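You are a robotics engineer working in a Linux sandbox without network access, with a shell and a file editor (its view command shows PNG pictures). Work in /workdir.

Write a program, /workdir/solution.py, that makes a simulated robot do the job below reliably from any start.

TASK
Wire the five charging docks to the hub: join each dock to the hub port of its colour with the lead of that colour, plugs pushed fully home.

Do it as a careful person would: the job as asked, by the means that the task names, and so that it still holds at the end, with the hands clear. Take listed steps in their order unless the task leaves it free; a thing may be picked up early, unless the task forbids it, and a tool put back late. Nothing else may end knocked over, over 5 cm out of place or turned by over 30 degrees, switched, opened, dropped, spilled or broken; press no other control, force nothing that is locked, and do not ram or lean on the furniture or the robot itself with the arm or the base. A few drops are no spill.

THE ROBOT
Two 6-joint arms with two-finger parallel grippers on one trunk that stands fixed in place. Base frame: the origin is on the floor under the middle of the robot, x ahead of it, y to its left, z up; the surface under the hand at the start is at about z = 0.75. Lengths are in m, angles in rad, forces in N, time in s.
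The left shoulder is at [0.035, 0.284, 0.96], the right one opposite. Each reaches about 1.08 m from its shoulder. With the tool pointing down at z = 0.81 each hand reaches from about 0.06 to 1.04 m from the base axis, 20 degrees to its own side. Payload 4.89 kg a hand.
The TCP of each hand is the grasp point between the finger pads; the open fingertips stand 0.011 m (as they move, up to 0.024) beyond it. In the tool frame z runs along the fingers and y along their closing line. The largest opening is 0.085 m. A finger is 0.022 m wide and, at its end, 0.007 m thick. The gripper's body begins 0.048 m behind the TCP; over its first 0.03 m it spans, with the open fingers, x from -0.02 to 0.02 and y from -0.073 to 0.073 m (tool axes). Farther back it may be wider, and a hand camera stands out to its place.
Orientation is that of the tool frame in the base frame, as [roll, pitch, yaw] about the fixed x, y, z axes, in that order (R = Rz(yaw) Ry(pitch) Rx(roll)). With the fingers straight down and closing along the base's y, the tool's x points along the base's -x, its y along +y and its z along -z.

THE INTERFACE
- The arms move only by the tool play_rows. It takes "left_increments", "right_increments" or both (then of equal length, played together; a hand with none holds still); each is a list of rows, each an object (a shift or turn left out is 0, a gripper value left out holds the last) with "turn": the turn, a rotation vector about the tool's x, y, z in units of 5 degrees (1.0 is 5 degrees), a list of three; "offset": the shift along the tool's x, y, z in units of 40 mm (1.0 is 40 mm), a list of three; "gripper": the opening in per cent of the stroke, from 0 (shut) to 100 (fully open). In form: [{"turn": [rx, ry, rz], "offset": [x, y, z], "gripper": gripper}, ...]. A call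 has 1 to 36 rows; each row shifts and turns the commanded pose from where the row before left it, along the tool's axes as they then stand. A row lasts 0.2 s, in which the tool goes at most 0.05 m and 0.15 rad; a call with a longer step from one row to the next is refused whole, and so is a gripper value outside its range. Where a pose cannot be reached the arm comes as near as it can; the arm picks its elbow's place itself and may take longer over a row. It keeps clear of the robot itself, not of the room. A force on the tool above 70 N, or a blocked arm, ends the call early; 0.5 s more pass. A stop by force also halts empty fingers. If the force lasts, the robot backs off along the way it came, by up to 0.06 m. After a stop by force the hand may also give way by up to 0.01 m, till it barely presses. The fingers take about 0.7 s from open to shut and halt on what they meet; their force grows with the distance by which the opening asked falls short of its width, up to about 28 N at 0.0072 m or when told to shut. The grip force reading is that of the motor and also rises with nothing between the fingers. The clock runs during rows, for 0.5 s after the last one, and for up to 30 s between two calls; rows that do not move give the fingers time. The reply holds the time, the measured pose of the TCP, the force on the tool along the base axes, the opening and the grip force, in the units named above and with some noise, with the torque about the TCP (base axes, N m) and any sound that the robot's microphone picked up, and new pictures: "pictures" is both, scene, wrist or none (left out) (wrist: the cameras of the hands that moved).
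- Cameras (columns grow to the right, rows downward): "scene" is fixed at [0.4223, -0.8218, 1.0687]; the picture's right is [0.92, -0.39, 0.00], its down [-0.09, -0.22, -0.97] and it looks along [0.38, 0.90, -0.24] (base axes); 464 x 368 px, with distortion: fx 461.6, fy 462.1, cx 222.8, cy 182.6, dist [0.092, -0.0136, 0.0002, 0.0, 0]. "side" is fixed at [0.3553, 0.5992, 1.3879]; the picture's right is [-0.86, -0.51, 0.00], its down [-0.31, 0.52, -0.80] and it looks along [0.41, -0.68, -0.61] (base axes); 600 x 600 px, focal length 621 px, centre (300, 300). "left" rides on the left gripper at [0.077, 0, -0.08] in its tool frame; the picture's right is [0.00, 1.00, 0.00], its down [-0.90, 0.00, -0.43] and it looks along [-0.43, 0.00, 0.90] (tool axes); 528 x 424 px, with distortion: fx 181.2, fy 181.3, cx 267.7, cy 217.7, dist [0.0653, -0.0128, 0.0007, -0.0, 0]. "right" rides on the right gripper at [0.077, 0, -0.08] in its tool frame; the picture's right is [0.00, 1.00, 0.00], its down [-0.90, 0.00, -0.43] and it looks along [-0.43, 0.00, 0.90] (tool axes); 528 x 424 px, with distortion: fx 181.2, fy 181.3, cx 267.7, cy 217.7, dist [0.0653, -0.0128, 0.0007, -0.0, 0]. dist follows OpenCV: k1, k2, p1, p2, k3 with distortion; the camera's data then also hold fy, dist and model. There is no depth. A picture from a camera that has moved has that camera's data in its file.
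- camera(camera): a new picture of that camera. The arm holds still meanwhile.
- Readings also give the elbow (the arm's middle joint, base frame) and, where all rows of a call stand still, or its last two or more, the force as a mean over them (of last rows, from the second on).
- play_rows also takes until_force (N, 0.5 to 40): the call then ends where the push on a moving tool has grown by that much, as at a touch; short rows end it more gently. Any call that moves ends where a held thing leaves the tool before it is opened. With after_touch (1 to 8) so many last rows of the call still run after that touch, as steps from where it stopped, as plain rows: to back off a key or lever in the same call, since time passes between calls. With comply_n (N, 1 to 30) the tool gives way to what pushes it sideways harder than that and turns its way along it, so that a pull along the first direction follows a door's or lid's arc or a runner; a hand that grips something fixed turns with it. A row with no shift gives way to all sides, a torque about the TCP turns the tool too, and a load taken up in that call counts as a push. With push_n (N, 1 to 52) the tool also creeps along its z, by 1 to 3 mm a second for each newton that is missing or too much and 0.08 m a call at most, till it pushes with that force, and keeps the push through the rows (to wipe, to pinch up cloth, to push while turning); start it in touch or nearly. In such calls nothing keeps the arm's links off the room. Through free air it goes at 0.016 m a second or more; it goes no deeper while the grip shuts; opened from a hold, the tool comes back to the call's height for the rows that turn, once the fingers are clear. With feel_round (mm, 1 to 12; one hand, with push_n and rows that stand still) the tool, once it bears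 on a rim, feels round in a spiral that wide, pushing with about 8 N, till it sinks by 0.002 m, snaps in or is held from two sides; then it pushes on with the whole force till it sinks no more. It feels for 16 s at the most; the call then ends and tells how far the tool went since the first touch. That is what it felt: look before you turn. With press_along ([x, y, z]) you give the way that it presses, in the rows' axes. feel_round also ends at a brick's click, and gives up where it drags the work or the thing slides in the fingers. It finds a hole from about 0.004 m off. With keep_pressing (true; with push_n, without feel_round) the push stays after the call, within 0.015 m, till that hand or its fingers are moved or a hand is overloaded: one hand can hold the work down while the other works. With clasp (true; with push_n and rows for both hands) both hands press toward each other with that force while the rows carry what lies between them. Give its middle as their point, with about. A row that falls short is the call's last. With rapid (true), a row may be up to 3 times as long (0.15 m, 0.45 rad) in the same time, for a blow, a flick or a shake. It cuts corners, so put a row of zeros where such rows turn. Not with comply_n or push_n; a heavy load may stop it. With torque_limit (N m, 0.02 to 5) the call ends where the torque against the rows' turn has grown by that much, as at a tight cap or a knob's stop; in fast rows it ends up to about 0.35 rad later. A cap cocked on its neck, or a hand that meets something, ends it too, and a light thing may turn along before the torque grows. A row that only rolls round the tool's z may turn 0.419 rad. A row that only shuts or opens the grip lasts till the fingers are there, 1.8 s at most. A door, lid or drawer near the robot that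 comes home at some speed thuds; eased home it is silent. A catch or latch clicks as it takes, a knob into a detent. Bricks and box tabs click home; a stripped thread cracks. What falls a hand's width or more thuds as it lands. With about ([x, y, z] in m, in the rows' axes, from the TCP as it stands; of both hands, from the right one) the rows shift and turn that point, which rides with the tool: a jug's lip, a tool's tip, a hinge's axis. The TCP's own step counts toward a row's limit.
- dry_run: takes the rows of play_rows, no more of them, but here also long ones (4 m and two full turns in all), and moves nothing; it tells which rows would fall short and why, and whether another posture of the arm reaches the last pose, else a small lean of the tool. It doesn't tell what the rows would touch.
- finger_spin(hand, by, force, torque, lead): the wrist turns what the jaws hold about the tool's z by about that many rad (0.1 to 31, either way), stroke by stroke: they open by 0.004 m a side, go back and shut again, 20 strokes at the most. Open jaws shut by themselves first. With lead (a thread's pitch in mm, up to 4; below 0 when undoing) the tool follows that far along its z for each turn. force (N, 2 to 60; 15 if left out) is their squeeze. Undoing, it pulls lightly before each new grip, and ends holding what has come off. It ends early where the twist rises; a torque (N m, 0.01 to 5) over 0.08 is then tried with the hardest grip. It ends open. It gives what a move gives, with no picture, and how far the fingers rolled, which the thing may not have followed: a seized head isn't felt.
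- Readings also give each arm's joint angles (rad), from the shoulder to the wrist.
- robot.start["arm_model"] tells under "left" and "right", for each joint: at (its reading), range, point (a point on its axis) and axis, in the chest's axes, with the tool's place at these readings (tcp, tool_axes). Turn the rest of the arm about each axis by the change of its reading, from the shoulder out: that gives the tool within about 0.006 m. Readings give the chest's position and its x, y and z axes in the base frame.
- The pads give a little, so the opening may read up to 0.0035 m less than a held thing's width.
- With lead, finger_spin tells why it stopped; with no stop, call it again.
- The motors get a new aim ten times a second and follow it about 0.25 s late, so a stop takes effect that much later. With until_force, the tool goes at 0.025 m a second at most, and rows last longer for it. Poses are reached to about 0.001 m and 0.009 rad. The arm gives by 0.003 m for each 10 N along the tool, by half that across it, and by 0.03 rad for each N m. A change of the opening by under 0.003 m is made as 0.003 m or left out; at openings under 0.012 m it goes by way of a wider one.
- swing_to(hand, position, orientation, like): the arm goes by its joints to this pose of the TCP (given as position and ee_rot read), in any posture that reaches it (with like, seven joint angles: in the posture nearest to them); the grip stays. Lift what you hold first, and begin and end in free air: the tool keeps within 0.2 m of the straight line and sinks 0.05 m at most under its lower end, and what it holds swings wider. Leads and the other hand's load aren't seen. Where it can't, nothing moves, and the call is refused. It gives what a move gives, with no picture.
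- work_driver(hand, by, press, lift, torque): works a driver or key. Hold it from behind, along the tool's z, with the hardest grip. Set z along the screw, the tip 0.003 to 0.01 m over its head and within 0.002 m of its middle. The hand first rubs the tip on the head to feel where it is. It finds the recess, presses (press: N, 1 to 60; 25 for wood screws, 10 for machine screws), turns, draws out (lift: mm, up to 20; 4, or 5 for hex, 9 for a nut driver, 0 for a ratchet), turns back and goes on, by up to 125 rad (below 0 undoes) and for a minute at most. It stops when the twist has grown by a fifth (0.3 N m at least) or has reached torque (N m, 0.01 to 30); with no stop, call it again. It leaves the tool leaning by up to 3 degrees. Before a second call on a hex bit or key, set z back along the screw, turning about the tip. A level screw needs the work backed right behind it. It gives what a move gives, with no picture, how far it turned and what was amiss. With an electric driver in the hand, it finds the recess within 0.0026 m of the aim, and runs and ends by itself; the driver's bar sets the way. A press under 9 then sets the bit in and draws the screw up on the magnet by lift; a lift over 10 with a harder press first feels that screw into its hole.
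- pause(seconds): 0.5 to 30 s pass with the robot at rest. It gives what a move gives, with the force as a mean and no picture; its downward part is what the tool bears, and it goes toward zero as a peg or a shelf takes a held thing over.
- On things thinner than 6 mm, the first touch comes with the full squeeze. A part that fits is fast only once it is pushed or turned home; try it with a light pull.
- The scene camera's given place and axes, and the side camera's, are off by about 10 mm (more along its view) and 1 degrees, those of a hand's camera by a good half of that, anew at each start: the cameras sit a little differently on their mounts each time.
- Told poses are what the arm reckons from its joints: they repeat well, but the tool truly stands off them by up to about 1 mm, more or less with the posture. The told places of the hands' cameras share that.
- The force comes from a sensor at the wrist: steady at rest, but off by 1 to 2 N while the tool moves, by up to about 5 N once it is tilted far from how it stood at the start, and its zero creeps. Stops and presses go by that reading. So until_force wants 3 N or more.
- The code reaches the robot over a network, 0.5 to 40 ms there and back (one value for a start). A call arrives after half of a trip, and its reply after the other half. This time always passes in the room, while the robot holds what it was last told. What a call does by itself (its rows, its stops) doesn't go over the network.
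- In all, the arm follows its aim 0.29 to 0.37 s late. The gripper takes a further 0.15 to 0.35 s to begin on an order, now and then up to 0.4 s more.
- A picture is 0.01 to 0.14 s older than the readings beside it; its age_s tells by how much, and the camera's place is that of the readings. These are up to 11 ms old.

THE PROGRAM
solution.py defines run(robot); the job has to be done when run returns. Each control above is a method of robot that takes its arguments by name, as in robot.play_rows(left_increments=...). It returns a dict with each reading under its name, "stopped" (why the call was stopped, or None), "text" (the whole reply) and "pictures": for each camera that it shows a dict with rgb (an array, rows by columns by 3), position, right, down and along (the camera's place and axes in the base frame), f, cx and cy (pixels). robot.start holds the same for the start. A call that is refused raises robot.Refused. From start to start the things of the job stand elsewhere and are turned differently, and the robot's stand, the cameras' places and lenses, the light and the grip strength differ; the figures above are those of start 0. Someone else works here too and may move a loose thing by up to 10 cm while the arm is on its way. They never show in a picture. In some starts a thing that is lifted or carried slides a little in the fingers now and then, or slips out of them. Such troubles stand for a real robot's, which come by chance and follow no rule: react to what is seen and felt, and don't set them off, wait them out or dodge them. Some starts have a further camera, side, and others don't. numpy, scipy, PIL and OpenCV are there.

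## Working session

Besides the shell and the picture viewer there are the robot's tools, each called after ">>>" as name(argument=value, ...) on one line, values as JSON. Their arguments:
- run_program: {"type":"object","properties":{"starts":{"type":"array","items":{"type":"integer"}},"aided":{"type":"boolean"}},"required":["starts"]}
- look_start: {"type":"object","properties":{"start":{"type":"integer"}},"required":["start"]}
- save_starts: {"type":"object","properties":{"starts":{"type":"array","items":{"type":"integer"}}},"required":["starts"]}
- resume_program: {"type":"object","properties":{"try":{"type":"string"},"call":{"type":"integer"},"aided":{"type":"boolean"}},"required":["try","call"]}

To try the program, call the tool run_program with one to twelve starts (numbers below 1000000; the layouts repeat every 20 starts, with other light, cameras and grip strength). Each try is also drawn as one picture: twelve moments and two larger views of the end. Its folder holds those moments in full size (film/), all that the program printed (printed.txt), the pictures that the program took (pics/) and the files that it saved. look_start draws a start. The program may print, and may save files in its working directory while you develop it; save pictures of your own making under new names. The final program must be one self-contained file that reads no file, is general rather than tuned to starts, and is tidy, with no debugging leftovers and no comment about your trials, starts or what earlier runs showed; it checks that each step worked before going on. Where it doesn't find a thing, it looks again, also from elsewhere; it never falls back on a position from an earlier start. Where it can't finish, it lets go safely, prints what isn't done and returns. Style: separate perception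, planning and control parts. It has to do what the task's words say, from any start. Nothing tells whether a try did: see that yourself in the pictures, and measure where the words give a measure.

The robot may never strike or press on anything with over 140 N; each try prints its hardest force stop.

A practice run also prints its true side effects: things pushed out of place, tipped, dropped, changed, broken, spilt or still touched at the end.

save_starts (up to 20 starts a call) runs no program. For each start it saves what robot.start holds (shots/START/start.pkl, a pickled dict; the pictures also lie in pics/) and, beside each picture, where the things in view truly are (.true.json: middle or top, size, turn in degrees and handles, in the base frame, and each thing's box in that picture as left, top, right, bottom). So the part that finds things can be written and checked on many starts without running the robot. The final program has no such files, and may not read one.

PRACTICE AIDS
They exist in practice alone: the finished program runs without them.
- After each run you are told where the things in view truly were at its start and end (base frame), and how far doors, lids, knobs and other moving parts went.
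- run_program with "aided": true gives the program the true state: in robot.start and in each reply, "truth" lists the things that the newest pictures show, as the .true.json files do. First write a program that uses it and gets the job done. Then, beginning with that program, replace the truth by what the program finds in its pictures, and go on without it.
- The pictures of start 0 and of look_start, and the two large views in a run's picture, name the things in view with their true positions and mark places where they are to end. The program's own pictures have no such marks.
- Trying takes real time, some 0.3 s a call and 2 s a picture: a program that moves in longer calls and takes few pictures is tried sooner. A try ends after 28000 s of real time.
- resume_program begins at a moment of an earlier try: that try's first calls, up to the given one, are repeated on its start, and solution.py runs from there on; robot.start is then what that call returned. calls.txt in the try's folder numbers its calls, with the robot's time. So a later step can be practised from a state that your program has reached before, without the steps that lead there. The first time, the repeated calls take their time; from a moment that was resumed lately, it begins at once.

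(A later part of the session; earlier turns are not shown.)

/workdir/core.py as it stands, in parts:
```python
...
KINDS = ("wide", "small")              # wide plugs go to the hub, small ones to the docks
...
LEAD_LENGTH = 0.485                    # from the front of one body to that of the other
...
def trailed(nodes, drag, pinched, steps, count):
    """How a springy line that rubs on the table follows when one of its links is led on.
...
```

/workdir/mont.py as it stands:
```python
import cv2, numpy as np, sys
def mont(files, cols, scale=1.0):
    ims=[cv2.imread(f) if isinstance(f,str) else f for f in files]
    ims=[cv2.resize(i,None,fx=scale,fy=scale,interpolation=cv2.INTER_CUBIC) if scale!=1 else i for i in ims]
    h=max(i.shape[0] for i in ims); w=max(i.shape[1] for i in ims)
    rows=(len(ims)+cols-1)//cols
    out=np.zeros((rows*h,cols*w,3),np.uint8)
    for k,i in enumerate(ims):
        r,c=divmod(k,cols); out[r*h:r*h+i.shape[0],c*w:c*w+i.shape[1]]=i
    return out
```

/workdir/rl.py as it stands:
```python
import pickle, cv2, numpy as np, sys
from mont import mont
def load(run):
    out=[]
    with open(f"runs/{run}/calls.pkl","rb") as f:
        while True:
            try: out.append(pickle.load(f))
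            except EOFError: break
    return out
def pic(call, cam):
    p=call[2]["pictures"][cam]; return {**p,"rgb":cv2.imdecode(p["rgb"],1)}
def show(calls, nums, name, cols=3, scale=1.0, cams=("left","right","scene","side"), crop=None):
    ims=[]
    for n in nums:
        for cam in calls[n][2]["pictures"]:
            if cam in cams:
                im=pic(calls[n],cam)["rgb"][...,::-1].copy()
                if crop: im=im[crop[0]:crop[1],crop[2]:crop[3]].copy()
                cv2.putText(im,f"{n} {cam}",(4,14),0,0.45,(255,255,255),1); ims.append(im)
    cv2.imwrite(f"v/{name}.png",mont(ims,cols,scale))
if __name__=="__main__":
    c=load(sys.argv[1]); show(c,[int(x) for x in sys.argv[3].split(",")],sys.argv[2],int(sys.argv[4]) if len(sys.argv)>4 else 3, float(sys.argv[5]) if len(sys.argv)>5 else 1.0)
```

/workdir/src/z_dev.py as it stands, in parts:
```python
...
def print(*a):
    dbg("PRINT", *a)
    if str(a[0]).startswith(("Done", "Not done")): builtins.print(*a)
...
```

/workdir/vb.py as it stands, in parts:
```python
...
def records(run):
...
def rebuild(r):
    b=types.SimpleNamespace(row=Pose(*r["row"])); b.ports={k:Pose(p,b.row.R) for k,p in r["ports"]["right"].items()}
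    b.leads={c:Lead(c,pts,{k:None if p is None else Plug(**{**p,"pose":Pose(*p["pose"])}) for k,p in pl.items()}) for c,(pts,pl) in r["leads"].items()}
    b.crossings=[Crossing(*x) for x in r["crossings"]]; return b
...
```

View /workdir/v/b.png

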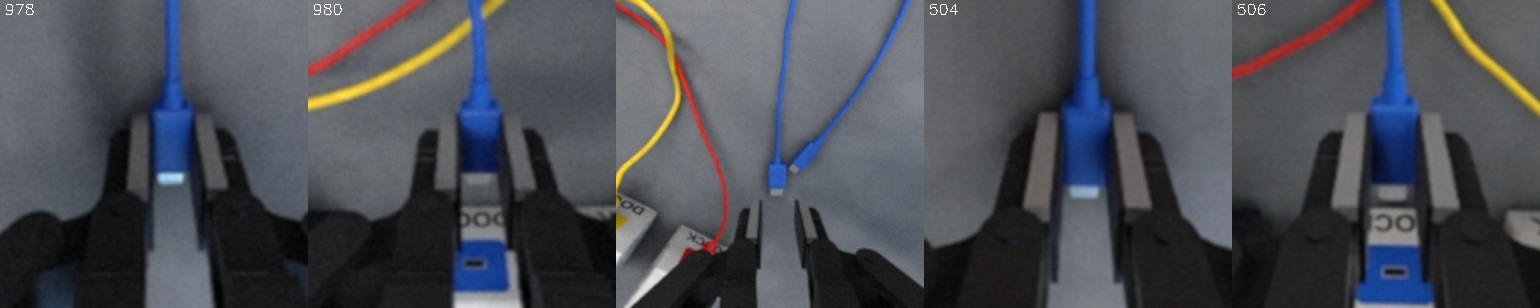

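View /workdir/v/a.png

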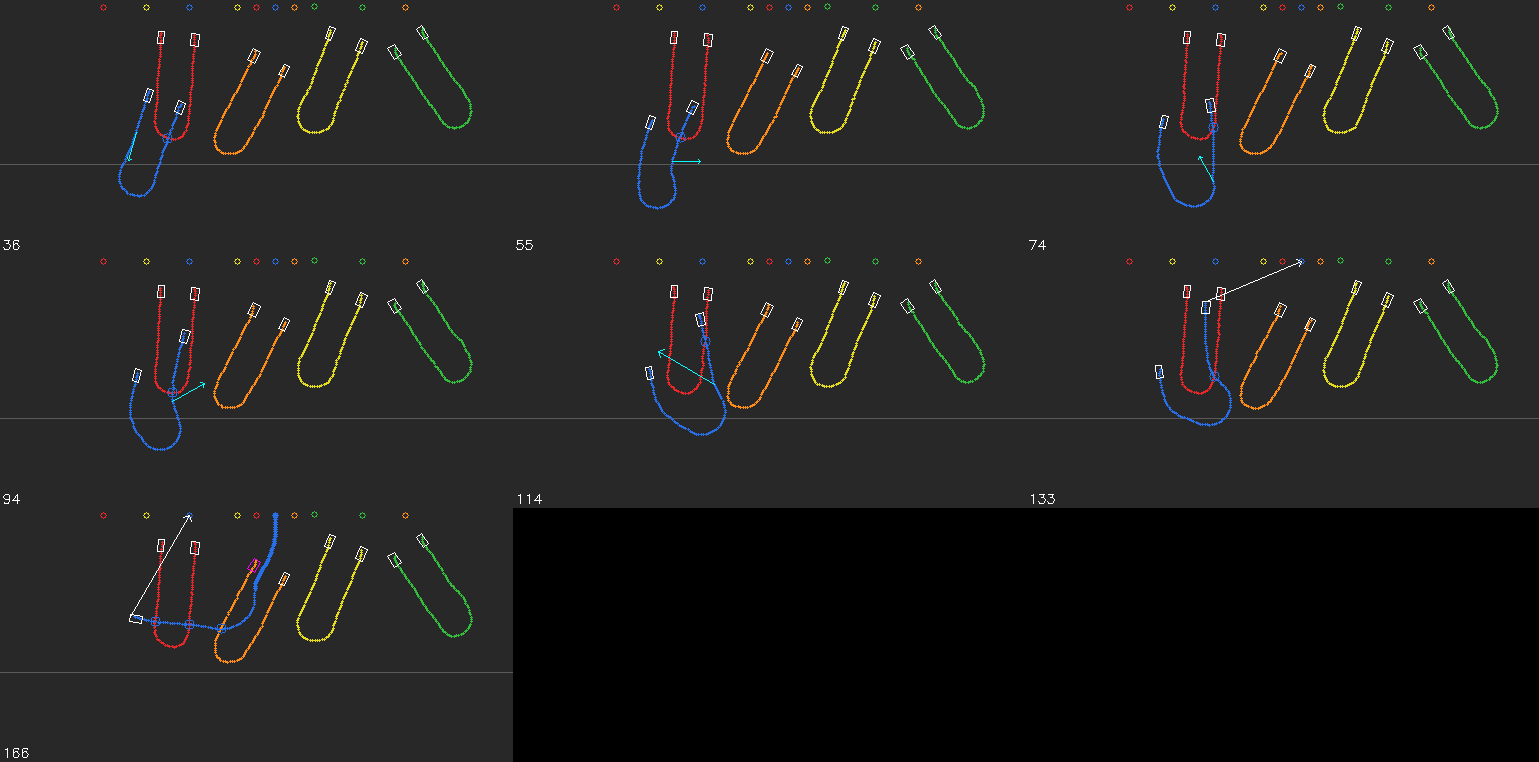

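```bash
cd /workdir; python3 - <<'E'
from rl import *
c=load("009_start1"); last=None
for n,x in enumerate(c):
    for t in x[2].get("truth") or []:
        if t["name"]=="small red plug" and n>125 and t["tilt"]!=last: print(n,t["tilt"],t["centre"],x[2]["left_position"]); last=t["tilt"]
E
python3 vb.py 009_start1 130 400
cat > t7.py <<'E'
from vb import *
import core,glob
cases=[]
for run in ("008_start0","009_start0","009_start1","009_start2","009_start9"):
    R=records(run)
    for a in range(len(R)-1):
        for j in R[a]["jobs"]:
            if "pinch" not in j: continue
            b0,b1=rebuild(R[a]),rebuild(R[a+1]); L0,L1=b0.leads[j["colour"]],b1.leads.get(j["colour"])
            if L1 is None or not(L0.whole and L1.whole) or any(p.misfit>1 for L in (L0,L1) for p in L.plugs.values()): continue
            if run=="008_start0" and j["colour"]=="red" and a>0: continue
            if run=="009_start9" and j["colour"]=="yellow": continue
            log=[l for l in open(f"runs/{run}/log.txt") if "DRAW "+j["colour"] in l and "%.1f"%(j["pinch"][0][0]*1e3) in l][0]
            cases.append((run,R[a+1],L0,L1,j,float(log.split()[-1])))
print(len(cases))
nod=lambda L:L.points[np.rint(np.linspace(0,len(L.points)-1,25)).astype(int),:2]
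def sim(L,j,lift,pw,l0,l1):
    nodes=nod(L); i=np.argmin(np.linalg.norm((nodes[1:]+nodes[:-1])/2-j["pinch"][0][:2],axis=1)); n=max(1,round(np.linalg.norm(j["shift"])/0.015))
    drag=np.minimum(np.abs(np.arange(25)-i-0.5)*LEAD_LENGTH/25/(l0 if lift<0.02 else l1),1)**4
    for kind,end in zip(KINDS,([0,1],[-1,-2])): drag[end]=100 if kind in L.anchored else pw*drag[end]
    return list(core.trailed(nodes,drag[None],np.array([i]),j["shift"][None,:2]/n,n))[-1][0]
res=[]
for K in (0.5,1,1.5,2.2,3.2,5):
  for pw in (1.5,3,6):
    for l0,l1 in ((0.08,0.1),(0.08,0.14),(0.12,0.14),(0.12,0.18),(0.12,0.22),(0.16,0.18)):
        core.STIFFNESS=K; e=[np.linalg.norm(sim(L0,j,lift,pw,l0,l1)-nod(L1),axis=1)[[1,-2]] for _,_,L0,L1,j,lift in cases]
        res.append((round(1e3*float(np.mean(e)),1),K,pw,l0,l1))
print(sorted(res)[:8],[r for r in res if r[1:]==(2.2,3,0.12,0.22)])
_,core.STIFFNESS,*p=min(res)
for run,r,L0,L1,j,lift in cases: print(run,r["n"],j["colour"],lift,(1e3*np.linalg.norm(sim(L0,j,lift,*p)-nod(L1),axis=1)[[1,-2]]).round(),(1e3*np.linalg.norm(nod(L0)-nod(L1),axis=1)[[1,-2]]).round())
E
python3 t7.py
```

```text
126 89 [0.886, 0.275, 0.788] [0.8848, 0.2742, 0.8329]
141 90 [0.886, 0.275, 0.788] [0.5489, 0.4795, 0.9288]
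393 94 [0.885, 0.275, 0.787] [0.8307, 0.2799, 0.7862]
394 95 [0.885, 0.275, 0.787] [0.8304, 0.28, 0.7741]
396 94 [0.885, 0.275, 0.787] [0.8302, 0.2785, 0.7744]
18
[(10.5, 3.2, 6, 0.08, 0.1), (10.6, 3.2, 6, 0.12, 0.14), (10.7, 3.2, 6, 0.08, 0.14), (10.8, 2.2, 6, 0.12, 0.14), (11.0, 2.2, 3, 0.08, 0.1), (11.0, 2.2, 6, 0.08, 0.1), (11.1, 2.2, 6, 0.08, 0.14), (11.1, 5, 6, 0.08, 0.1)] [(15.3, 2.2, 3, 0.12, 0.22)]
008_start0 69 red 0.01 [ 5. 13.] [125. 122.]
008_start0 69 green 0.01 [ 1. 12.] [111. 112.]
008_start0 101 yellow 0.035 [3. 2.] [79.  3.]
008_start0 134 orange 0.01 [15.  4.] [113. 116.]
008_start0 167 blue 0.01 [9. 8.] [60.  5.]
009_start0 280 orange 0.01 [ 9. 27.] [28. 60.]
009_start1 184 yellow 0.01 [5. 8.] [63.  4.]
009_start2 55 blue 0.035 [6. 5.] [ 4. 62.]
009_start2 74 blue 0.035 [3. 2.] [18.  0.]
009_start2 94 blue 0.035 [4. 3.] [47.  1.]
009_start2 114 blue 0.035 [6. 9.] [43.  9.]
009_start2 133 blue 0.035 [23.  8.] [30.  8.]
009_start2 217 red 0.01 [ 6. 18.] [78.  3.]
009_start9 378 red 0.035 [ 9. 13.] [ 9. 37.]
009_start9 463 red 0.035 [26. 22.] [22. 19.]
009_start9 535 orange 0.01 [19. 12.] [86. 44.]
009_start9 721 green 0.01 [12. 19.] [106.  43.]
009_start9 914 blue 0.035 [18. 11.] [32. 45.]
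```

View /workdir/v/a.png

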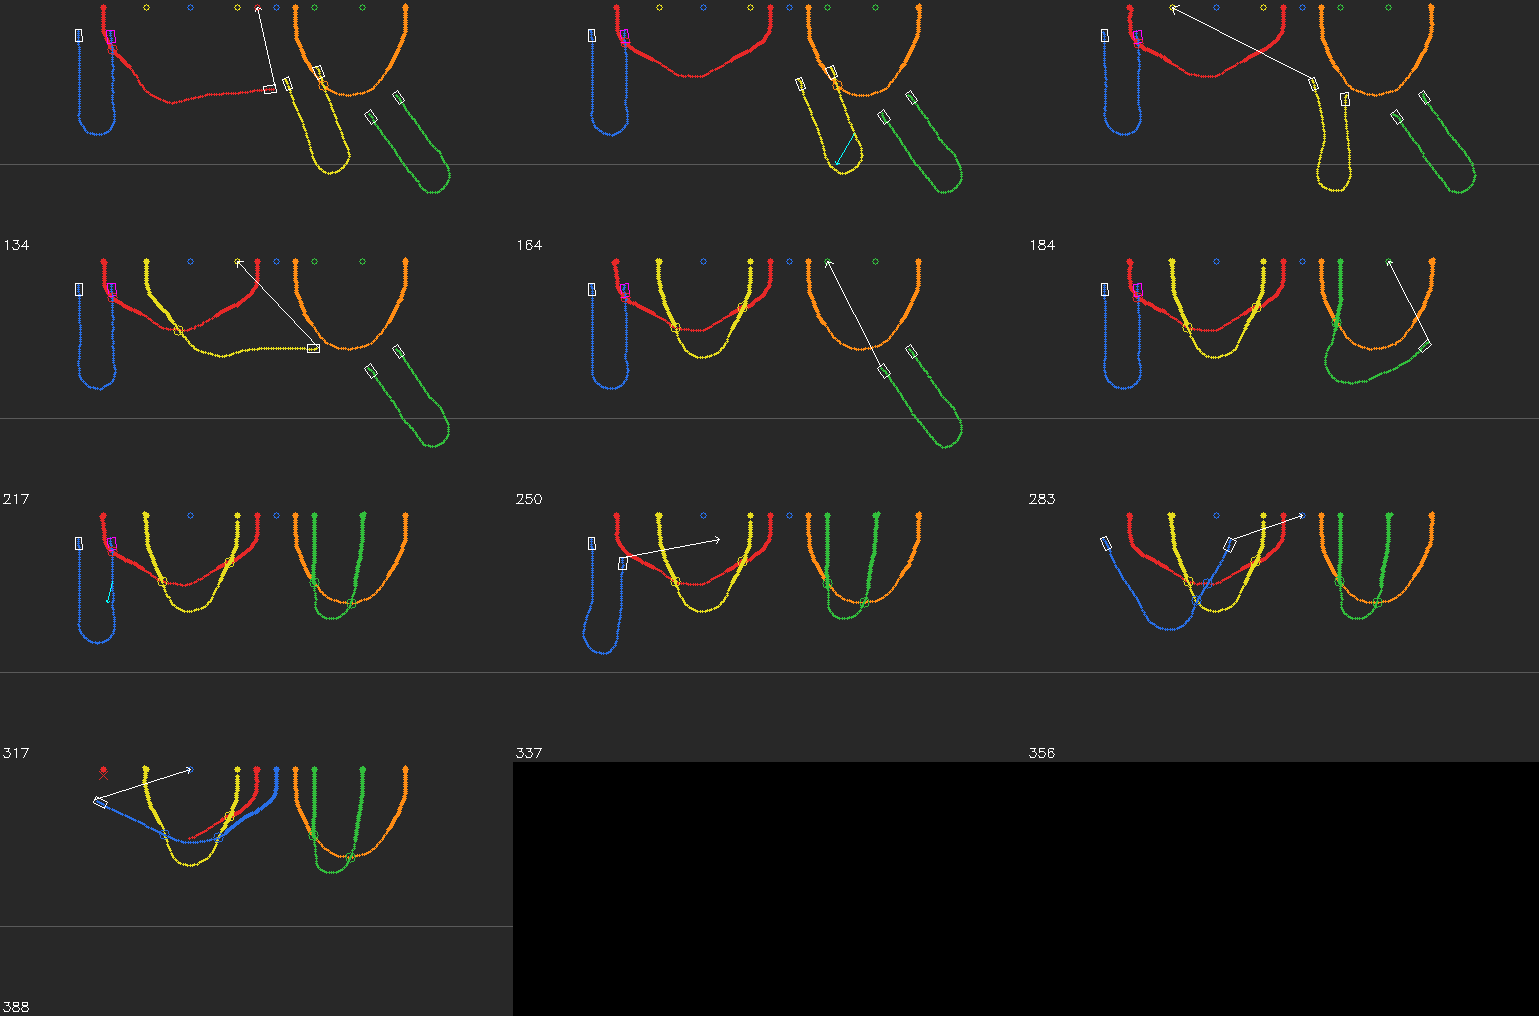

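```bash
cd /workdir && cat build.sh && wc -l src/*.py && cat src/a_head.py src/b_perception.py
```

```text
#!/bin/bash
cd /workdir; cat src/a_head.py src/b_perception.py src/c_planning.py src/d_control.py > core.py
cp core.py solution.py; [ "$1" = final ] || cat src/z_dev.py >> solution.py
python3 -m py_compile solution.py
   95 src/a_head.py
  546 src/b_perception.py
  396 src/c_planning.py
  441 src/d_control.py
   73 src/z_dev.py
 1551 total
"""Wires five charging docks to a hub with the leads of their colours.

Perception: the hand cameras find the ports (which also calibrates the camera
mounts), the plugs and the cords.  Planning: picks the next plug, the hand, the
way in between the cords and, where one hand cannot reach both plug and port,
a place to hand the plug over.  Control: moves the arms and checks each step.
"""
from collections import Counter
from dataclasses import dataclass
from itertools import combinations, islice, permutations

import cv2
import numpy as np
from scipy import ndimage
from scipy.optimize import least_squares
from scipy.spatial import cKDTree
from scipy.spatial.transform import Rotation

HANDS = ("left", "right")
SIDE = {"left": 1.0, "right": -1.0}
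HUES = {"red": (-25, 11), "orange": (11, 38), "yellow": (38, 75),
        "green": (90, 175), "blue": (195, 255)}
COLOURS = tuple(HUES)
KINDS = ("wide", "small")              # wide plugs go to the hub, small ones to the docks
KEYS = tuple((colour, kind) for colour in COLOURS for kind in KINDS)

# The parts.  A plug's frame sits in the front face of its body, x pointing out of the tip.
BODY_LENGTH, BODY_HEIGHT, BODY_ROUNDING = 0.0257, 0.0082, 0.0015
BODY_WIDTH = {"wide": 0.0165, "small": 0.0130}
TIP_LENGTH = {"wide": 0.009, "small": 0.007}
SLEEVE_END, SLEEVE_RADII, CORD_RADIUS = 0.035, (0.0043, 0.00275), 0.0022
LEAD_LENGTH = 0.485                    # from the front of one body to that of the other
SLOT_HEIGHT, PLATE_HALF, HOUSING_HEIGHT = 0.038, 0.017, 0.062
ROUGH_TABLE_HEIGHT, TABLE_DEPTH = 0.75, 0.325      # the latter in front of the ports

# The gripper.
STROKE, FINGER_REACH, FINGER_HALF_WIDTH, FINGER_THICKNESS = 0.085, 0.0236, 0.011, 0.007
FINGERS_DOWN = np.diag([-1.0, 1.0, -1.0])


def turn(yaw=0.0, pitch=0.0, roll=0.0):
    return Rotation.from_euler("xyz", [roll, pitch, yaw]).as_matrix()


def pointing(heading):
    """Axes with x along a heading and y level."""
    return turn(np.arctan2(heading[1], heading[0]), -np.arctan2(heading[2], np.hypot(*heading[:2])))


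def grid(*axes):
    """All combinations of the given values, one per row."""
    return np.stack(np.meshgrid(*axes, indexing="ij"), -1).reshape(-1, len(axes))


class Pose:
    """A rigid frame: origin p and axes R (as columns)."""

    def __init__(self, p, R=np.eye(3)):
        self.p, self.R = np.array(p, float), np.array(R, float)

    def __matmul__(self, other):
        return Pose(self.apply(other.p), self.R @ other.R)

    def inverse(self):
        return Pose(-self.R.T @ self.p, self.R.T)

    def apply(self, points):
        return np.asarray(points) @ self.R.T + self.p

    def local(self, points):
        return (np.asarray(points) - self.p) @ self.R

    def slid(self, x=0.0, y=0.0, z=0.0):
        """Shifted along its own axes."""
        return Pose(self.apply([x, y, z]), self.R)

    def shifted(self, shift):
        return Pose(self.p + shift, self.R)

    def raised(self, height):
        return self.shifted([0.0, 0.0, height])

    @property
    def yaw(self):
        return float(np.arctan2(self.R[1, 0], self.R[0, 0]))

    @property
    def pitch(self):
        return float(-np.arcsin(np.clip(self.R[2, 0], -1, 1)))

    @property
    def roll(self):
        return float(np.arctan2(self.R[2, 1], self.R[2, 2]))


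# ======================================================================================
# Perception
# ======================================================================================

class View:
    """One picture of a hand camera: its geometry and its pixels sorted by colour."""

    def __init__(self, picture, mount, fingers_wide):
        self.fingers_wide = fingers_wide
        axes = np.column_stack([picture["right"], picture["down"], picture["along"]])
        self.told = Pose(picture["position"], Rotation.from_matrix(axes).as_matrix())
        self.focal = np.array([picture["f"], picture.get("fy", picture["f"])])
        self.centre = np.array([picture["cx"], picture["cy"]])
        self.distortion = np.array(picture.get("dist", np.zeros(5)), float)
        self.set_mount(mount)

        rgb = picture["rgb"].astype(np.float32)
        sample = rgb[::4, ::4].reshape(-1, 3)
        top = sample.max(axis=1)
        greys = sample[(top > 45) & (top < 235) & (np.ptp(sample, axis=1) < 0.35 * top)]
        if len(greys):
            rgb /= np.median(greys / greys.mean(axis=1, keepdims=True), axis=0)
        self.value, self.chroma = rgb.max(axis=2), np.ptp(rgb, axis=2)
        hue, saturation, value = cv2.split(
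            cv2.cvtColor(cv2.GaussianBlur(rgb, (0, 0), 0.6), cv2.COLOR_RGB2HSV))
        self.hue = np.where(hue > 300, hue - 360, hue)
        vivid = (saturation > 0.40) & (saturation * value > 28)
        self.labels = np.zeros(hue.shape, np.uint8)
        for number, (low, high) in enumerate(HUES.values(), 1):
            self.labels[vivid & (self.hue >= low) & (self.hue < high)] = number
        self.tint = np.clip((saturation * value / np.clip(value, 60, 110) - 0.12) / 0.22, 0, 1)
        self._covers, self._ridges = {}, {}

    def set_mount(self, mount):
        """Applies the camera's offset from its told place (shift and turn, own axes)."""
        self.pose = self.told @ Pose(mount[:3], Rotation.from_rotvec(mount[3:]).as_matrix())

    def mask(self, colour):
        return self.labels == COLOURS.index(colour) + 1

    def cover(self, colour):
        """How much of each pixel a thing of this colour covers, from 0 to 1."""
        if colour not in self._covers:
            low, high = HUES[colour]
            chroma = self.chroma * ((self.hue >= low - 3) & (self.hue < high + 3))
            inside = cv2.GaussianBlur(chroma * self.mask(colour), (0, 0), 0.8)
            full = np.maximum(cv2.dilate(inside, np.ones((5, 5))), 42)
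            self._covers[colour] = np.clip((chroma / full - 0.2) / 0.6, 0, 1)
        return self._covers[colour]

    def ridges(self, colour):
        """Two maps: of the middles of things of this colour (hidden ones count a little), and of their bulk."""
        if colour not in self._ridges:
            low, high = HUES[colour]
            own = self.tint * ((self.hue >= low) & (self.hue < high))
            others = ((self.labels > 0) & (own == 0)).astype(np.float32)
            bulk = cv2.GaussianBlur(own, (0, 0), 3.0)
            self._ridges[colour] = cv2.GaussianBlur(0.75 * own + 0.35 * others, (0, 0), 1.1) + 0.4 * bulk, bulk
        return self._ridges[colour]

    def project(self, points):
        q = self.pose.local(points)
        depth = np.maximum(q[..., 2], 1e-3)
        x, y = q[..., 0] / depth, q[..., 1] / depth
        r2 = np.minimum(x * x + y * y, 4.5)
        k1, k2, p1, p2, k3 = self.distortion
        k = 1 + r2 * (k1 + r2 * (k2 + r2 * k3))
        return np.stack([x * k + 2 * p1 * x * y + p2 * (r2 + 2 * x * x),
                         y * k + p1 * (r2 + 2 * y * y) + 2 * p2 * x * y], -1) * self.focal + self.centre

    def hit(self, pixel, origin, normal):
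        """Where the ray through a pixel meets a plane."""
        matrix = np.array([[self.focal[0], 0, self.centre[0]], [0, self.focal[1], self.centre[1]], [0, 0, 1]])
        x, y = cv2.undistortPoints(np.array([[pixel]], float), matrix, self.distortion).ravel()
        ray = self.pose.R @ [x, y, 1.0]
        return self.pose.p + ray * ((origin - self.pose.p) @ normal) / (ray @ normal)

    def scale(self, point):
        """Pixels per metre at a point."""
        step = self.pose.R[:, 0] * 1e-3
        return 1e3 * np.linalg.norm(self.project(point + step) - self.project(point))

    def in_frame(self, pixels):
        rows, columns = self.labels.shape
        return ((pixels[..., 0] >= 1) & (pixels[..., 0] < columns - 2)
                & (pixels[..., 1] >= 1) & (pixels[..., 1] < rows - 2))

    def unhidden(self, pixels):
        """Whether pixels lie in the frame and clear of the hand's own fingers."""
        x, y = np.moveaxis((pixels - self.centre) / self.focal, -1, 0)
        between = self.fingers_wide & (np.abs(x) < 0.22) & (y < 0.65)
        return self.in_frame(pixels) & ((y < np.clip(0.55 * np.abs(x) - 0.2, 0.12, 0.5)) | between)

    @staticmethod
    def sample(image, pixels):
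        columns = np.clip(np.rint(pixels[..., 0]), 0, image.shape[1] - 1).astype(int)
        rows = np.clip(np.rint(pixels[..., 1]), 0, image.shape[0] - 1).astype(int)
        return image[rows, columns]


# ---- ports ---------------------------------------------------------------------------

@dataclass
class Sighting:
    """A port's slot in one picture."""
    view: View
    key: tuple          # colour and kind of plug that it takes
    pixel: np.ndarray


def find_slots(view):
    """Finds coloured plates with a dark slot; they are the hub's if what surrounds them is dark."""
    sightings = []
    for colour in COLOURS:
        blobs, _ = ndimage.label(view.mask(colour))
        for number, box in enumerate(ndimage.find_objects(blobs), 1):
            if any(s.start < 1 or s.stop >= n for s, n in zip(box, blobs.shape)):
                continue
            box = tuple(slice(max(s.start - 5, 0), s.stop + 5) for s in box)
            blob = blobs[box] == number
            plate = ndimage.binary_fill_holes(blob)
            if plate.sum() < 110 or blob.sum() < 0.72 * plate.sum():
                continue
            outline = np.argwhere(plate).astype(np.int32)
            if plate.sum() < 0.88 * cv2.contourArea(cv2.convexHull(outline)):
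                continue
            fading = 1 - view.chroma[box] / np.median(view.chroma[box][blob])
            spots, count = ndimage.label((fading > 0.4) & ndimage.binary_erosion(plate, iterations=2))
            if not count:
                continue
            spot = spots == 1 + np.argmax(np.bincount(spots.ravel())[1:])
            bright = np.median(view.value[box][blob])
            if spot.sum() < 5 or view.value[box][spot].min() > 0.8 * bright:
                continue
            near = ndimage.binary_dilation(spot, iterations=2) & plate
            middle = np.array(ndimage.center_of_mass(np.clip((fading - 0.15) / 0.6, 0, 1) * near))
            if np.linalg.norm(middle - outline.mean(axis=0)) > 0.14 * np.sqrt(plate.sum()):
                continue
            around = ndimage.binary_dilation(plate, iterations=3) & ~ndimage.binary_dilation(plate)
            grey = (view.value[box] - view.chroma[box])[around]
            kind = "small" if np.median(grey) > 0.5 * bright else "wide"
            sightings.append(Sighting(view, (colour, kind), middle[::-1] + [box[1].start, box[0].start]))
    return sightings


def row_frame(points):
    """The frame of the row of ports: on the table under their line, x into the faces."""
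    points = np.array(points)
    across = np.linalg.svd(points[:, :2] - points[:, :2].mean(axis=0))[2][0]
    across = across * np.sign(across[1])
    return Pose(points.mean(axis=0) - [0, 0, SLOT_HEIGHT], turn(yaw=np.arctan2(-across[0], across[1])))


def find_row(views):
    """The row's rough frame and its ports' rough places from distant views, or None."""
    level = np.array([0, 0, ROUGH_TABLE_HEIGHT + SLOT_HEIGHT])
    points = np.array([s.view.hit(s.pixel, level, np.array([0, 0, 1.0]))
                       for view in views for s in find_slots(view)]).reshape(-1, 3)
    best = points[:0]
    for a in points:
        for b in points[np.linalg.norm(points - a, axis=1) > 0.15]:
            on_line = points[np.abs(row_frame([a, b]).local(points)[:, 0]) < 0.02]
            best = max(best, on_line, key=len)
    return (row_frame(best), best) if len(best) >= 5 else None


def calibrate(sightings, row):
    """Solves for one camera's mount and the ports' places together; None if they do not agree."""
    guesses = {}
    for s in sightings:
        point = s.view.hit(s.pixel, row.p, row.R[:, 0])
        if abs(row.local(point)[2] - SLOT_HEIGHT) < 0.035:
            guesses.setdefault(s.key, []).append((s, point))
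    keys, used, start = list(guesses), [], []
    for key in keys:
        middle = sorted((point for _, point in guesses[key]), key=lambda p: p[1])[len(guesses[key]) // 2]
        used += [s for s, point in guesses[key] if np.linalg.norm(point - middle) < 0.04]
        start.append(middle)
    if len(keys) < 3 or len(used) < 14:
        return None
    views = {s.view for s in used}

    def residuals(x):
        for view in views:
            view.set_mount(x[:6])
        points = x[6:].reshape(-1, 3)
        off_line = row_frame(points).local(points)[:, [0, 2]] - [0, SLOT_HEIGHT]
        return np.concatenate([s.view.project(points[keys.index(s.key)]) - s.pixel for s in used]
                              + [off_line.ravel() * 400, x[:6] * 20])

    fit = least_squares(residuals, np.concatenate([np.zeros(6)] + start),
                        loss="soft_l1", f_scale=0.3, x_scale=0.01)
    errors = np.linalg.norm(residuals(fit.x)[:2 * len(used)].reshape(-1, 2), axis=1)
    if np.median(errors) > 0.6:
        return None
    agreeing = [s.key for s, error in zip(used, errors) if error < 1.0]
    ports = {key: point for key, point in zip(keys, fit.x[6:].reshape(-1, 3)) if agreeing.count(key) >= 2}
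    return fit.x[:6], ports


# ---- plugs ---------------------------------------------------------------------------

@dataclass
class Plug:
    colour: str
    kind: str
    pose: Pose
    width: float
    misfit: float       # root mean square difference between the model's outline and the pictures
    in_port: bool = False

    @property
    def key(self):
        return self.colour, self.kind

    @property
    def on_side(self):
        return abs(np.sin(self.pose.roll)) > 0.75

    @property
    def span(self):
        """What fingers that come from above close on."""
        return BODY_HEIGHT if self.on_side else BODY_WIDTH[self.kind]


BOX_CORNERS = grid([-1.0, 1.0], [-1.0, 1.0], [-1.0, 1.0])
GOOD_FIT = 0.21


def body_corners(pose, width):
    """The corners of the box that, grown by the rounding, is the plug's body."""
    half = np.array([BODY_LENGTH, width, BODY_HEIGHT]) / 2 - BODY_ROUNDING
    return pose.apply(BOX_CORNERS * half - [BODY_LENGTH / 2, 0, 0])


def outside_hull(corners, pixels):
    """How far pixels lie outside the convex hull of some picture points."""
    hull = corners[cv2.convexHull(corners.astype(np.float32), returnPoints=False)[:, 0]]
    edges = np.roll(hull, -1, axis=0) - hull
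    normals = edges[:, ::-1] * [1, -1] / (np.linalg.norm(edges, axis=1, keepdims=True) + 1e-9)
    return (pixels @ normals.T - (hull * normals).sum(axis=1)).max(axis=1)


def outside_plug(view, pose, width, scale, pixels):
< truncated lines 351-371 >
...colour))
    keep = (usable(view, pixels) & ~view.sample(others, pixels)
            & (np.linalg.norm(pixels - cord, axis=1) > 0.008 * scale + margin / 2))
    return view, scale, pixels[keep], view.sample(view.cover(colour), pixels[keep])


def fit_plug(views, colour, pose, width, doubt, usable=View.unhidden):
    """Fits the plug's model to pictures and returns its pose, width and misfit.

    doubt tells how far the given values may be off: x, y, z of the body's middle, roll, pitch,
    yaw (all in the plug's axes) and the width.
    """
    doubt = np.array(doubt, float)
    unit = np.minimum(doubt, [1e-3, 1e-3, 1e-3, 0.05, 0.05, 0.05, 1e-3])
    middle = pose.slid(x=-BODY_LENGTH / 2)

    def decode(x):
        change = x * unit
        moved = middle @ Pose(change[:3], Rotation.from_rotvec(change[3:6]).as_matrix())
        return moved.slid(x=BODY_LENGTH / 2), width + change[6]

    def differences(x, patches, softness):
        trial, trial_width = decode(x)
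        return np.concatenate([
            np.clip(0.5 - outside_plug(view, trial, trial_width, scale, pixels) / softness, 0, 1) - cover
            for view, scale, pixels, cover in patches])

    def residuals(x, patches, softness):
        return np.concatenate([differences(x, patches, softness), 0.6 * x * unit / doubt])

    x = np.zeros(7)
    for margin in (6, 3):
        patches = [pixels_on_plug(view, colour, *decode(x), margin, usable) for view in views]
        patches = [patch for patch in patches if len(patch[2]) > 60]
        if not patches:
            return pose, width, np.inf
        softness = max(1.6, margin * 0.55)
        x = least_squares(residuals, x, args=(patches, softness), max_nfev=12, xtol=1e-2, ftol=1e-3).x
    return *decode(x), float(np.sqrt(np.mean(differences(x, patches, softness) ** 2)))


def body_ends(view, colour, pose, width):
    """The picture rows of the front and the rear edge of a plug that is held between the fingers."""
    chroma = view.chroma * (view.tint > 0) * (view.hue >= HUES[colour][0] - 5) * (view.hue < HUES[colour][1] + 5)
    middle = view.project(pose.apply([-BODY_LENGTH / 2, 0, 0]))
    half = view.scale(pose.apply([-BODY_LENGTH, 0, 0])) * (width / 2 - 0.0008)
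    steps, ends = np.arange(0, 30, 0.1), []
    for way, columns in ((1, [-2, 0, 2]), (-1, [-half, half])):
        rows, across = np.meshgrid(middle[1] + way * steps, middle[0] + np.array(columns))
        profile = ndimage.map_coordinates(chroma, [rows, across], order=1).mean(axis=0)
        before = ndimage.maximum_filter1d(profile, 41, origin=20, mode="nearest")
        edge = np.argmax(profile < 0.5 * before)
        ends.append(middle[1] + way * steps[edge])
    return np.array(ends)


def fit_seated_plug(views, key, port):
    """How far a plug stands out of its port, or None if there is no plug in it."""
    plate = port.apply(np.insert(grid([-1, 1], [-1, 1]) * PLATE_HALF, 0, 0, axis=1))

    def off_plate(view, pixels):
        return view.unhidden(pixels) & (outside_hull(view.project(plate), pixels) > 2)

    pose, _, misfit = fit_plug(views, key[0], port.slid(x=-0.001), BODY_WIDTH[key[1]],
                               (0.005, 0.001, 0.0002, 0.01, 0.01, 0.01, 1e-5), off_plate)
    gap = -port.local(pose.p)[0]
    return gap if misfit < 0.28 and -0.003 < gap < TIP_LENGTH[key[1]] else None


# ---- leads ---------------------------------------------------------------------------

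SPACING = 0.005         # of the points along a traced cord
PLUG_BULK = 0.15        # by so much a plug's body stands out in the map of bulk
EITHER_WIDTH = 0.0148   # between the widths of the two kinds of plug


def plug_axis(pose):
    """Points from the front of a plug's body to the end of its sleeve."""
    return pose.apply(np.outer(np.arange(0, -SLEEVE_END, -SPACING), [1, 0, 0]))


def find_cord(view, colour, pose):
    """How far beside a pose, along its y, a piece of cord runs in a picture; None if there is none."""
    offsets = np.arange(-0.008, 0.0081, 0.0005)
    pixels = view.project(pose.apply(grid(np.linspace(-0.008, 0.008, 9), offsets, [0])))
    ridge = ndimage.map_coordinates(view.ridges(colour)[0], pixels.T[::-1], order=1).reshape(9, -1).mean(axis=0)
    top = ridge > 0.9 * ridge.max()
    return float(offsets[top].mean()) if ridge.max() > 0.6 and not (top[0] or top[-1]) else None


@dataclass
class Lead:
    """A lead's centre line from the front of its wide plug to the front of its small one."""
    colour: str
    points: np.ndarray
    plugs: dict         # by kind; None for an end that was not seen

    def from_end(self, kind):
        return self.points if kind == "wide" else self.points[::-1]

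    @property
    def anchored(self):
        """The kinds of its plugs that are in their ports."""
        return [kind for kind, plug in self.plugs.items() if plug is not None and plug.in_port]

    @property
    def whole(self):
        return None not in self.plugs.values() and len(self.points) * SPACING > LEAD_LENGTH - 0.025


@dataclass
class Crossing:
    lower: str          # colours
    upper: str
    point: np.ndarray


class Bench:
    """The table in front of the ports as several views show it: the leads and how they cross."""

    # The ways a cord may go on: a swing and a bend for each step, both sideways and upward.
    FAN = np.radians(grid(*[np.arange(-2, 3) * angle for angle in (8, 7, 6, 6)]))

    def __init__(self, views, row, ports, seated):
        self.views, self.row, self.ports = views, row, ports
        self.occupied = seated | {key for key, port in ports.items()
                                  if self._support(key[0], plug_axis(port)[3:]).min() > 0.5}
        leads = (self._find_lead(colour) for colour in COLOURS)
        self.leads = {lead.colour: lead for lead in leads if lead is not None}
        self.crossings = [crossing for a, b in combinations(self.leads.values(), 2)
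                          for crossing in self._cross(a, b)]

    def _support(self, colour, points, layer=0):
        """How well the views agree that there is something of this colour at these points."""
        total, weight = np.zeros((2, *points.shape[:-1]))
        probes = points.reshape(-1, 3)[::23]
        for view in self.views:
            if view.unhidden(view.project(probes)).any():
                pixels = view.project(points)
                visible = view.unhidden(pixels)
                total += visible * np.log1p(ndimage.map_coordinates(
                    view.ridges(colour)[layer], [pixels[..., 1], pixels[..., 0]], order=1, mode="nearest") / 0.15)
                weight += visible
        lone_trust = 0.9 * (np.abs(points[..., 2] - self.row.p[2] + 0.005) < 0.02)     # one view tells no height
        return 0.15 * np.expm1(total / np.maximum(weight, 1)) * np.where(weight > 1, 1.0, lone_trust)

    def _follow(self, colour, points, heading):
        """Carries a traced line on, looking 3 cm ahead at each step, until the cord ends."""
        points, ahead = list(points), np.arange(6)
        yaws, rises = (self.FAN[:, [i]] + self.FAN[:, [i + 2]] * ahead for i in (0, 1))
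        fan = np.stack([np.cos(yaws) * np.cos(rises), np.sin(yaws) * np.cos(rises), np.sin(rises)], -1)
        stiffness = self.FAN ** 2 @ [0.2, 0.3, 0.4, 0.6]
        for _ in range(round(LEAD_LENGTH / SPACING) + 4):
            steps = fan @ pointing(heading).T
            arcs = points[-1] + SPACING * np.cumsum(steps, axis=1)
            support = self._support(colour, arcs)
            height = np.abs(arcs[..., 2] - self.row.p[2] - CORD_RADIUS).mean(axis=1)
            best = np.argmax(np.average(support, axis=1, weights=9 - ahead) - stiffness - 0.6 * height)
            if np.sort(support[best])[-2] < 0.42 or self.row.local(arcs[best, 0])[0] > 0.004:
                break
            points.append(arcs[best, 0])
            heading = steps[best, :2].sum(axis=0)
            if len(points) > 14 and np.dot(heading, points[-5] - points[-9]) < 0:
                break                       # sharper than a cord bends: the line has turned round in a plug
        return np.array(points)

    def _seeds(self, colour):
        """Points with headings at which the views agree on a straight piece of cord, best first."""
        headings = np.array([turn(yaw)[:, 0] for yaw in np.radians(np.arange(0, 180, 6))])
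        lines = np.arange(-0.03, 0.031, 0.0075)[:, None] * headings[:, None]
        for height in (0.003, 0.012, 0.024):
            cells = self.row.apply(grid(np.arange(-0.32, -0.04, 0.002), np.arange(-0.6, 0.6, 0.002), [height]))
            cells = cells[np.argsort(-self._support(colour, cells))[:1500:5]]
            scores = self._support(colour, cells[:, None, None] + lines).min(axis=-1)
            while scores.max() > 0.5:
                cell, way = np.unravel_index(scores.argmax(), scores.shape)
                yield cells[cell], headings[way]
                scores[np.linalg.norm(cells - cells[cell], axis=1) < 0.08] = 0

    def _traces(self, colour):
        """Lines along a lead, traced from its ports and then from seeds on the table."""
        for kind in KINDS:
            port = self.ports[colour, kind]
            if (colour, kind) in self.occupied:
                yield self._follow(colour, plug_axis(port), -port.R[:, 0])
        for point, heading in islice(self._seeds(colour), 4):
            yield self._follow(colour, self._follow(colour, [point], heading)[::-1], -heading)

    def _trim(self, colour, points):
        """Cuts a traced line down to the lead; tells how bulky its two ends are, as plugs should be."""
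        bulk = self._support(colour, points, layer=1)
        bulk = ndimage.uniform_filter1d(bulk - np.median(bulk), 5, mode="constant")
        full, count = round(LEAD_LENGTH / SPACING), len(points)
        if count >= full - 3:
            spans = [(first, first + length) for length in range(full - 3, full + 3)
                     for first in range(count - length + 1)]
            first, last = max(spans, key=lambda span: bulk[span[0] + 2] + bulk[span[1] - 3])
        else:
            reach = min(20, count // 3)
            first = max(np.argmax(bulk[:reach + 1]) - 2, 0) if bulk[:reach + 1].max() > PLUG_BULK else 0
            last = count - max(np.argmax(bulk[:-reach - 2:-1]) - 2, 0) * (bulk[-reach - 1:].max() > PLUG_BULK)
        return points[first:last], bulk[[min(first + 2, count - 1), max(last - 3, 0)]]

    def _fit(self, colour, pose):
        """Fits a plug in the nearest views, lying flat or else on its side."""
        views = [view for view in self.views if view.unhidden(view.project(pose.p))]
        views = sorted(views, key=lambda view: np.linalg.norm(view.pose.p - pose.p))[:4]
        doubt = 0.02, 0.02, 0.004, 0.25, 0.2, 0.5, 0.002
        fits = [fit_plug(views, colour, pose, EITHER_WIDTH, doubt)]
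        if fits[0][2] > 0.13 or fits[0][1] < 0.012:
            upright = pose.raised(0.003) @ Pose([0, 0, 0], turn(roll=np.pi / 2))
            fits.append(fit_plug(views, colour, upright, EITHER_WIDTH, doubt))
        fitted, width, misfit = min(fits, key=lambda fit: fit[2])
        if misfit > GOOD_FIT or not 0.0115 < width < 0.0185:
            return Plug(colour, None, pose, EITHER_WIDTH, np.inf)
        return Plug(colour, None, fitted, width, misfit)

    def _plug_at(self, colour, points):
        """The plug at the start of a line, its kind still open unless it is in one of its ports."""
        for kind in KINDS:
            port = self.ports[colour, kind]
            near = 0.03 if (colour, kind) in self.occupied else 0.011
            if np.linalg.norm(points[:7] - port.slid(x=-0.018).p, axis=1).min() < near:
                return Plug(colour, kind, port, BODY_WIDTH[kind], 0.0, in_port=True)
        heading = points[3] - points[9]
        pose = Pose(points[5], turn(np.arctan2(heading[1], heading[0]))).slid(x=BODY_LENGTH)
        pose.p[2] = max(points[2:6, 2].mean(), self.row.p[2] + BODY_HEIGHT / 2)
        return self._fit(colour, pose)

    def _joined(self, traces):
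        """The traced lines and, after each, what it makes when joined to an earlier one across a gap."""
        earlier = []
        for line in traces:
            if len(line) < 12:
                continue
            yield line
            for a, b in ((a, b) for other in earlier for a in (other, other[::-1]) for b in (line, line[::-1])):
                gap = b[2] - a[-3]
                span = np.linalg.norm(gap)
                if span < 0.1 and gap @ (a[-3] - a[-7]) > 0 and gap @ (b[6] - b[2]) > 0:
                    yield np.vstack([a[:-3], np.linspace(a[-3], b[2], round(span / SPACING) + 1), b[3:]])
            earlier.append(line)

    def _find_lead(self, colour):
        found = []
        for points in self._joined(self._traces(colour)):
            points, bulks = self._trim(colour, points)
            missing = max(LEAD_LENGTH - 0.02 - len(points) * SPACING, 0)
            if len(points) > 14:
                found.append((missing + 0.3 * np.maximum(PLUG_BULK - bulks, 0).sum(), missing, points, bulks))
                if found[-1][0] < 0.01:
                    break
        if not found:
            return None
        _, missing, points, bulks = min(found, key=lambda trace: trace[0])
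        plugs = [self._plug_at(colour, line) if not missing or bulk > PLUG_BULK else None
                 for line, bulk in zip((points, points[::-1]), bulks)]
        wideness = [0.0 if plug is None else (plug.width - EITHER_WIDTH) * (1 + 10 * plug.in_port) for plug in plugs]
        if wideness[0] < wideness[1]:
            points, plugs = points[::-1], plugs[::-1]
        for plug, kind in zip(plugs, KINDS):
            if plug is not None:
                plug.kind = kind
        return Lead(colour, points, dict(zip(KINDS, plugs)))

    def _hidden_by(self, points, colour):
        """In how many pixels the views show another colour along a piece of a cord."""
        fine = ndimage.zoom(points, (5, 1), order=1)
        pixels = [view.project(fine) for view in self.views]
        return sum(np.sum(view.unhidden(p) & view.sample(view.mask(colour), p)) for view, p in zip(self.views, pixels))

    def _cross(self, a, b):
        """The places where two leads lie on each other; the one that is hidden there is the lower."""
        gaps = np.linalg.norm(a.points[:, None, :2] - b.points[None, :, :2], axis=-1)
        patches, _ = ndimage.label(gaps < 0.0045, np.ones((3, 3)))
        for rows, columns in ndimage.find_objects(patches):
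            on_a, on_b = (lead.points[max(span.start - 3, 0):span.stop + 3] for lead, span in ((a, rows), (b, columns)))
            rise = a.points[rows, 2].mean() - b.points[columns, 2].mean()
            hidden = self._hidden_by(on_a, b.colour), self._hidden_by(on_b, a.colour)
            a_on_top = rise / 0.012 + (hidden[1] - hidden[0]) / (sum(hidden) + 2) > 0
            yield Crossing(*((b.colour, a.colour) if a_on_top else (a.colour, b.colour)), a.points[rows].mean(axis=0))
```

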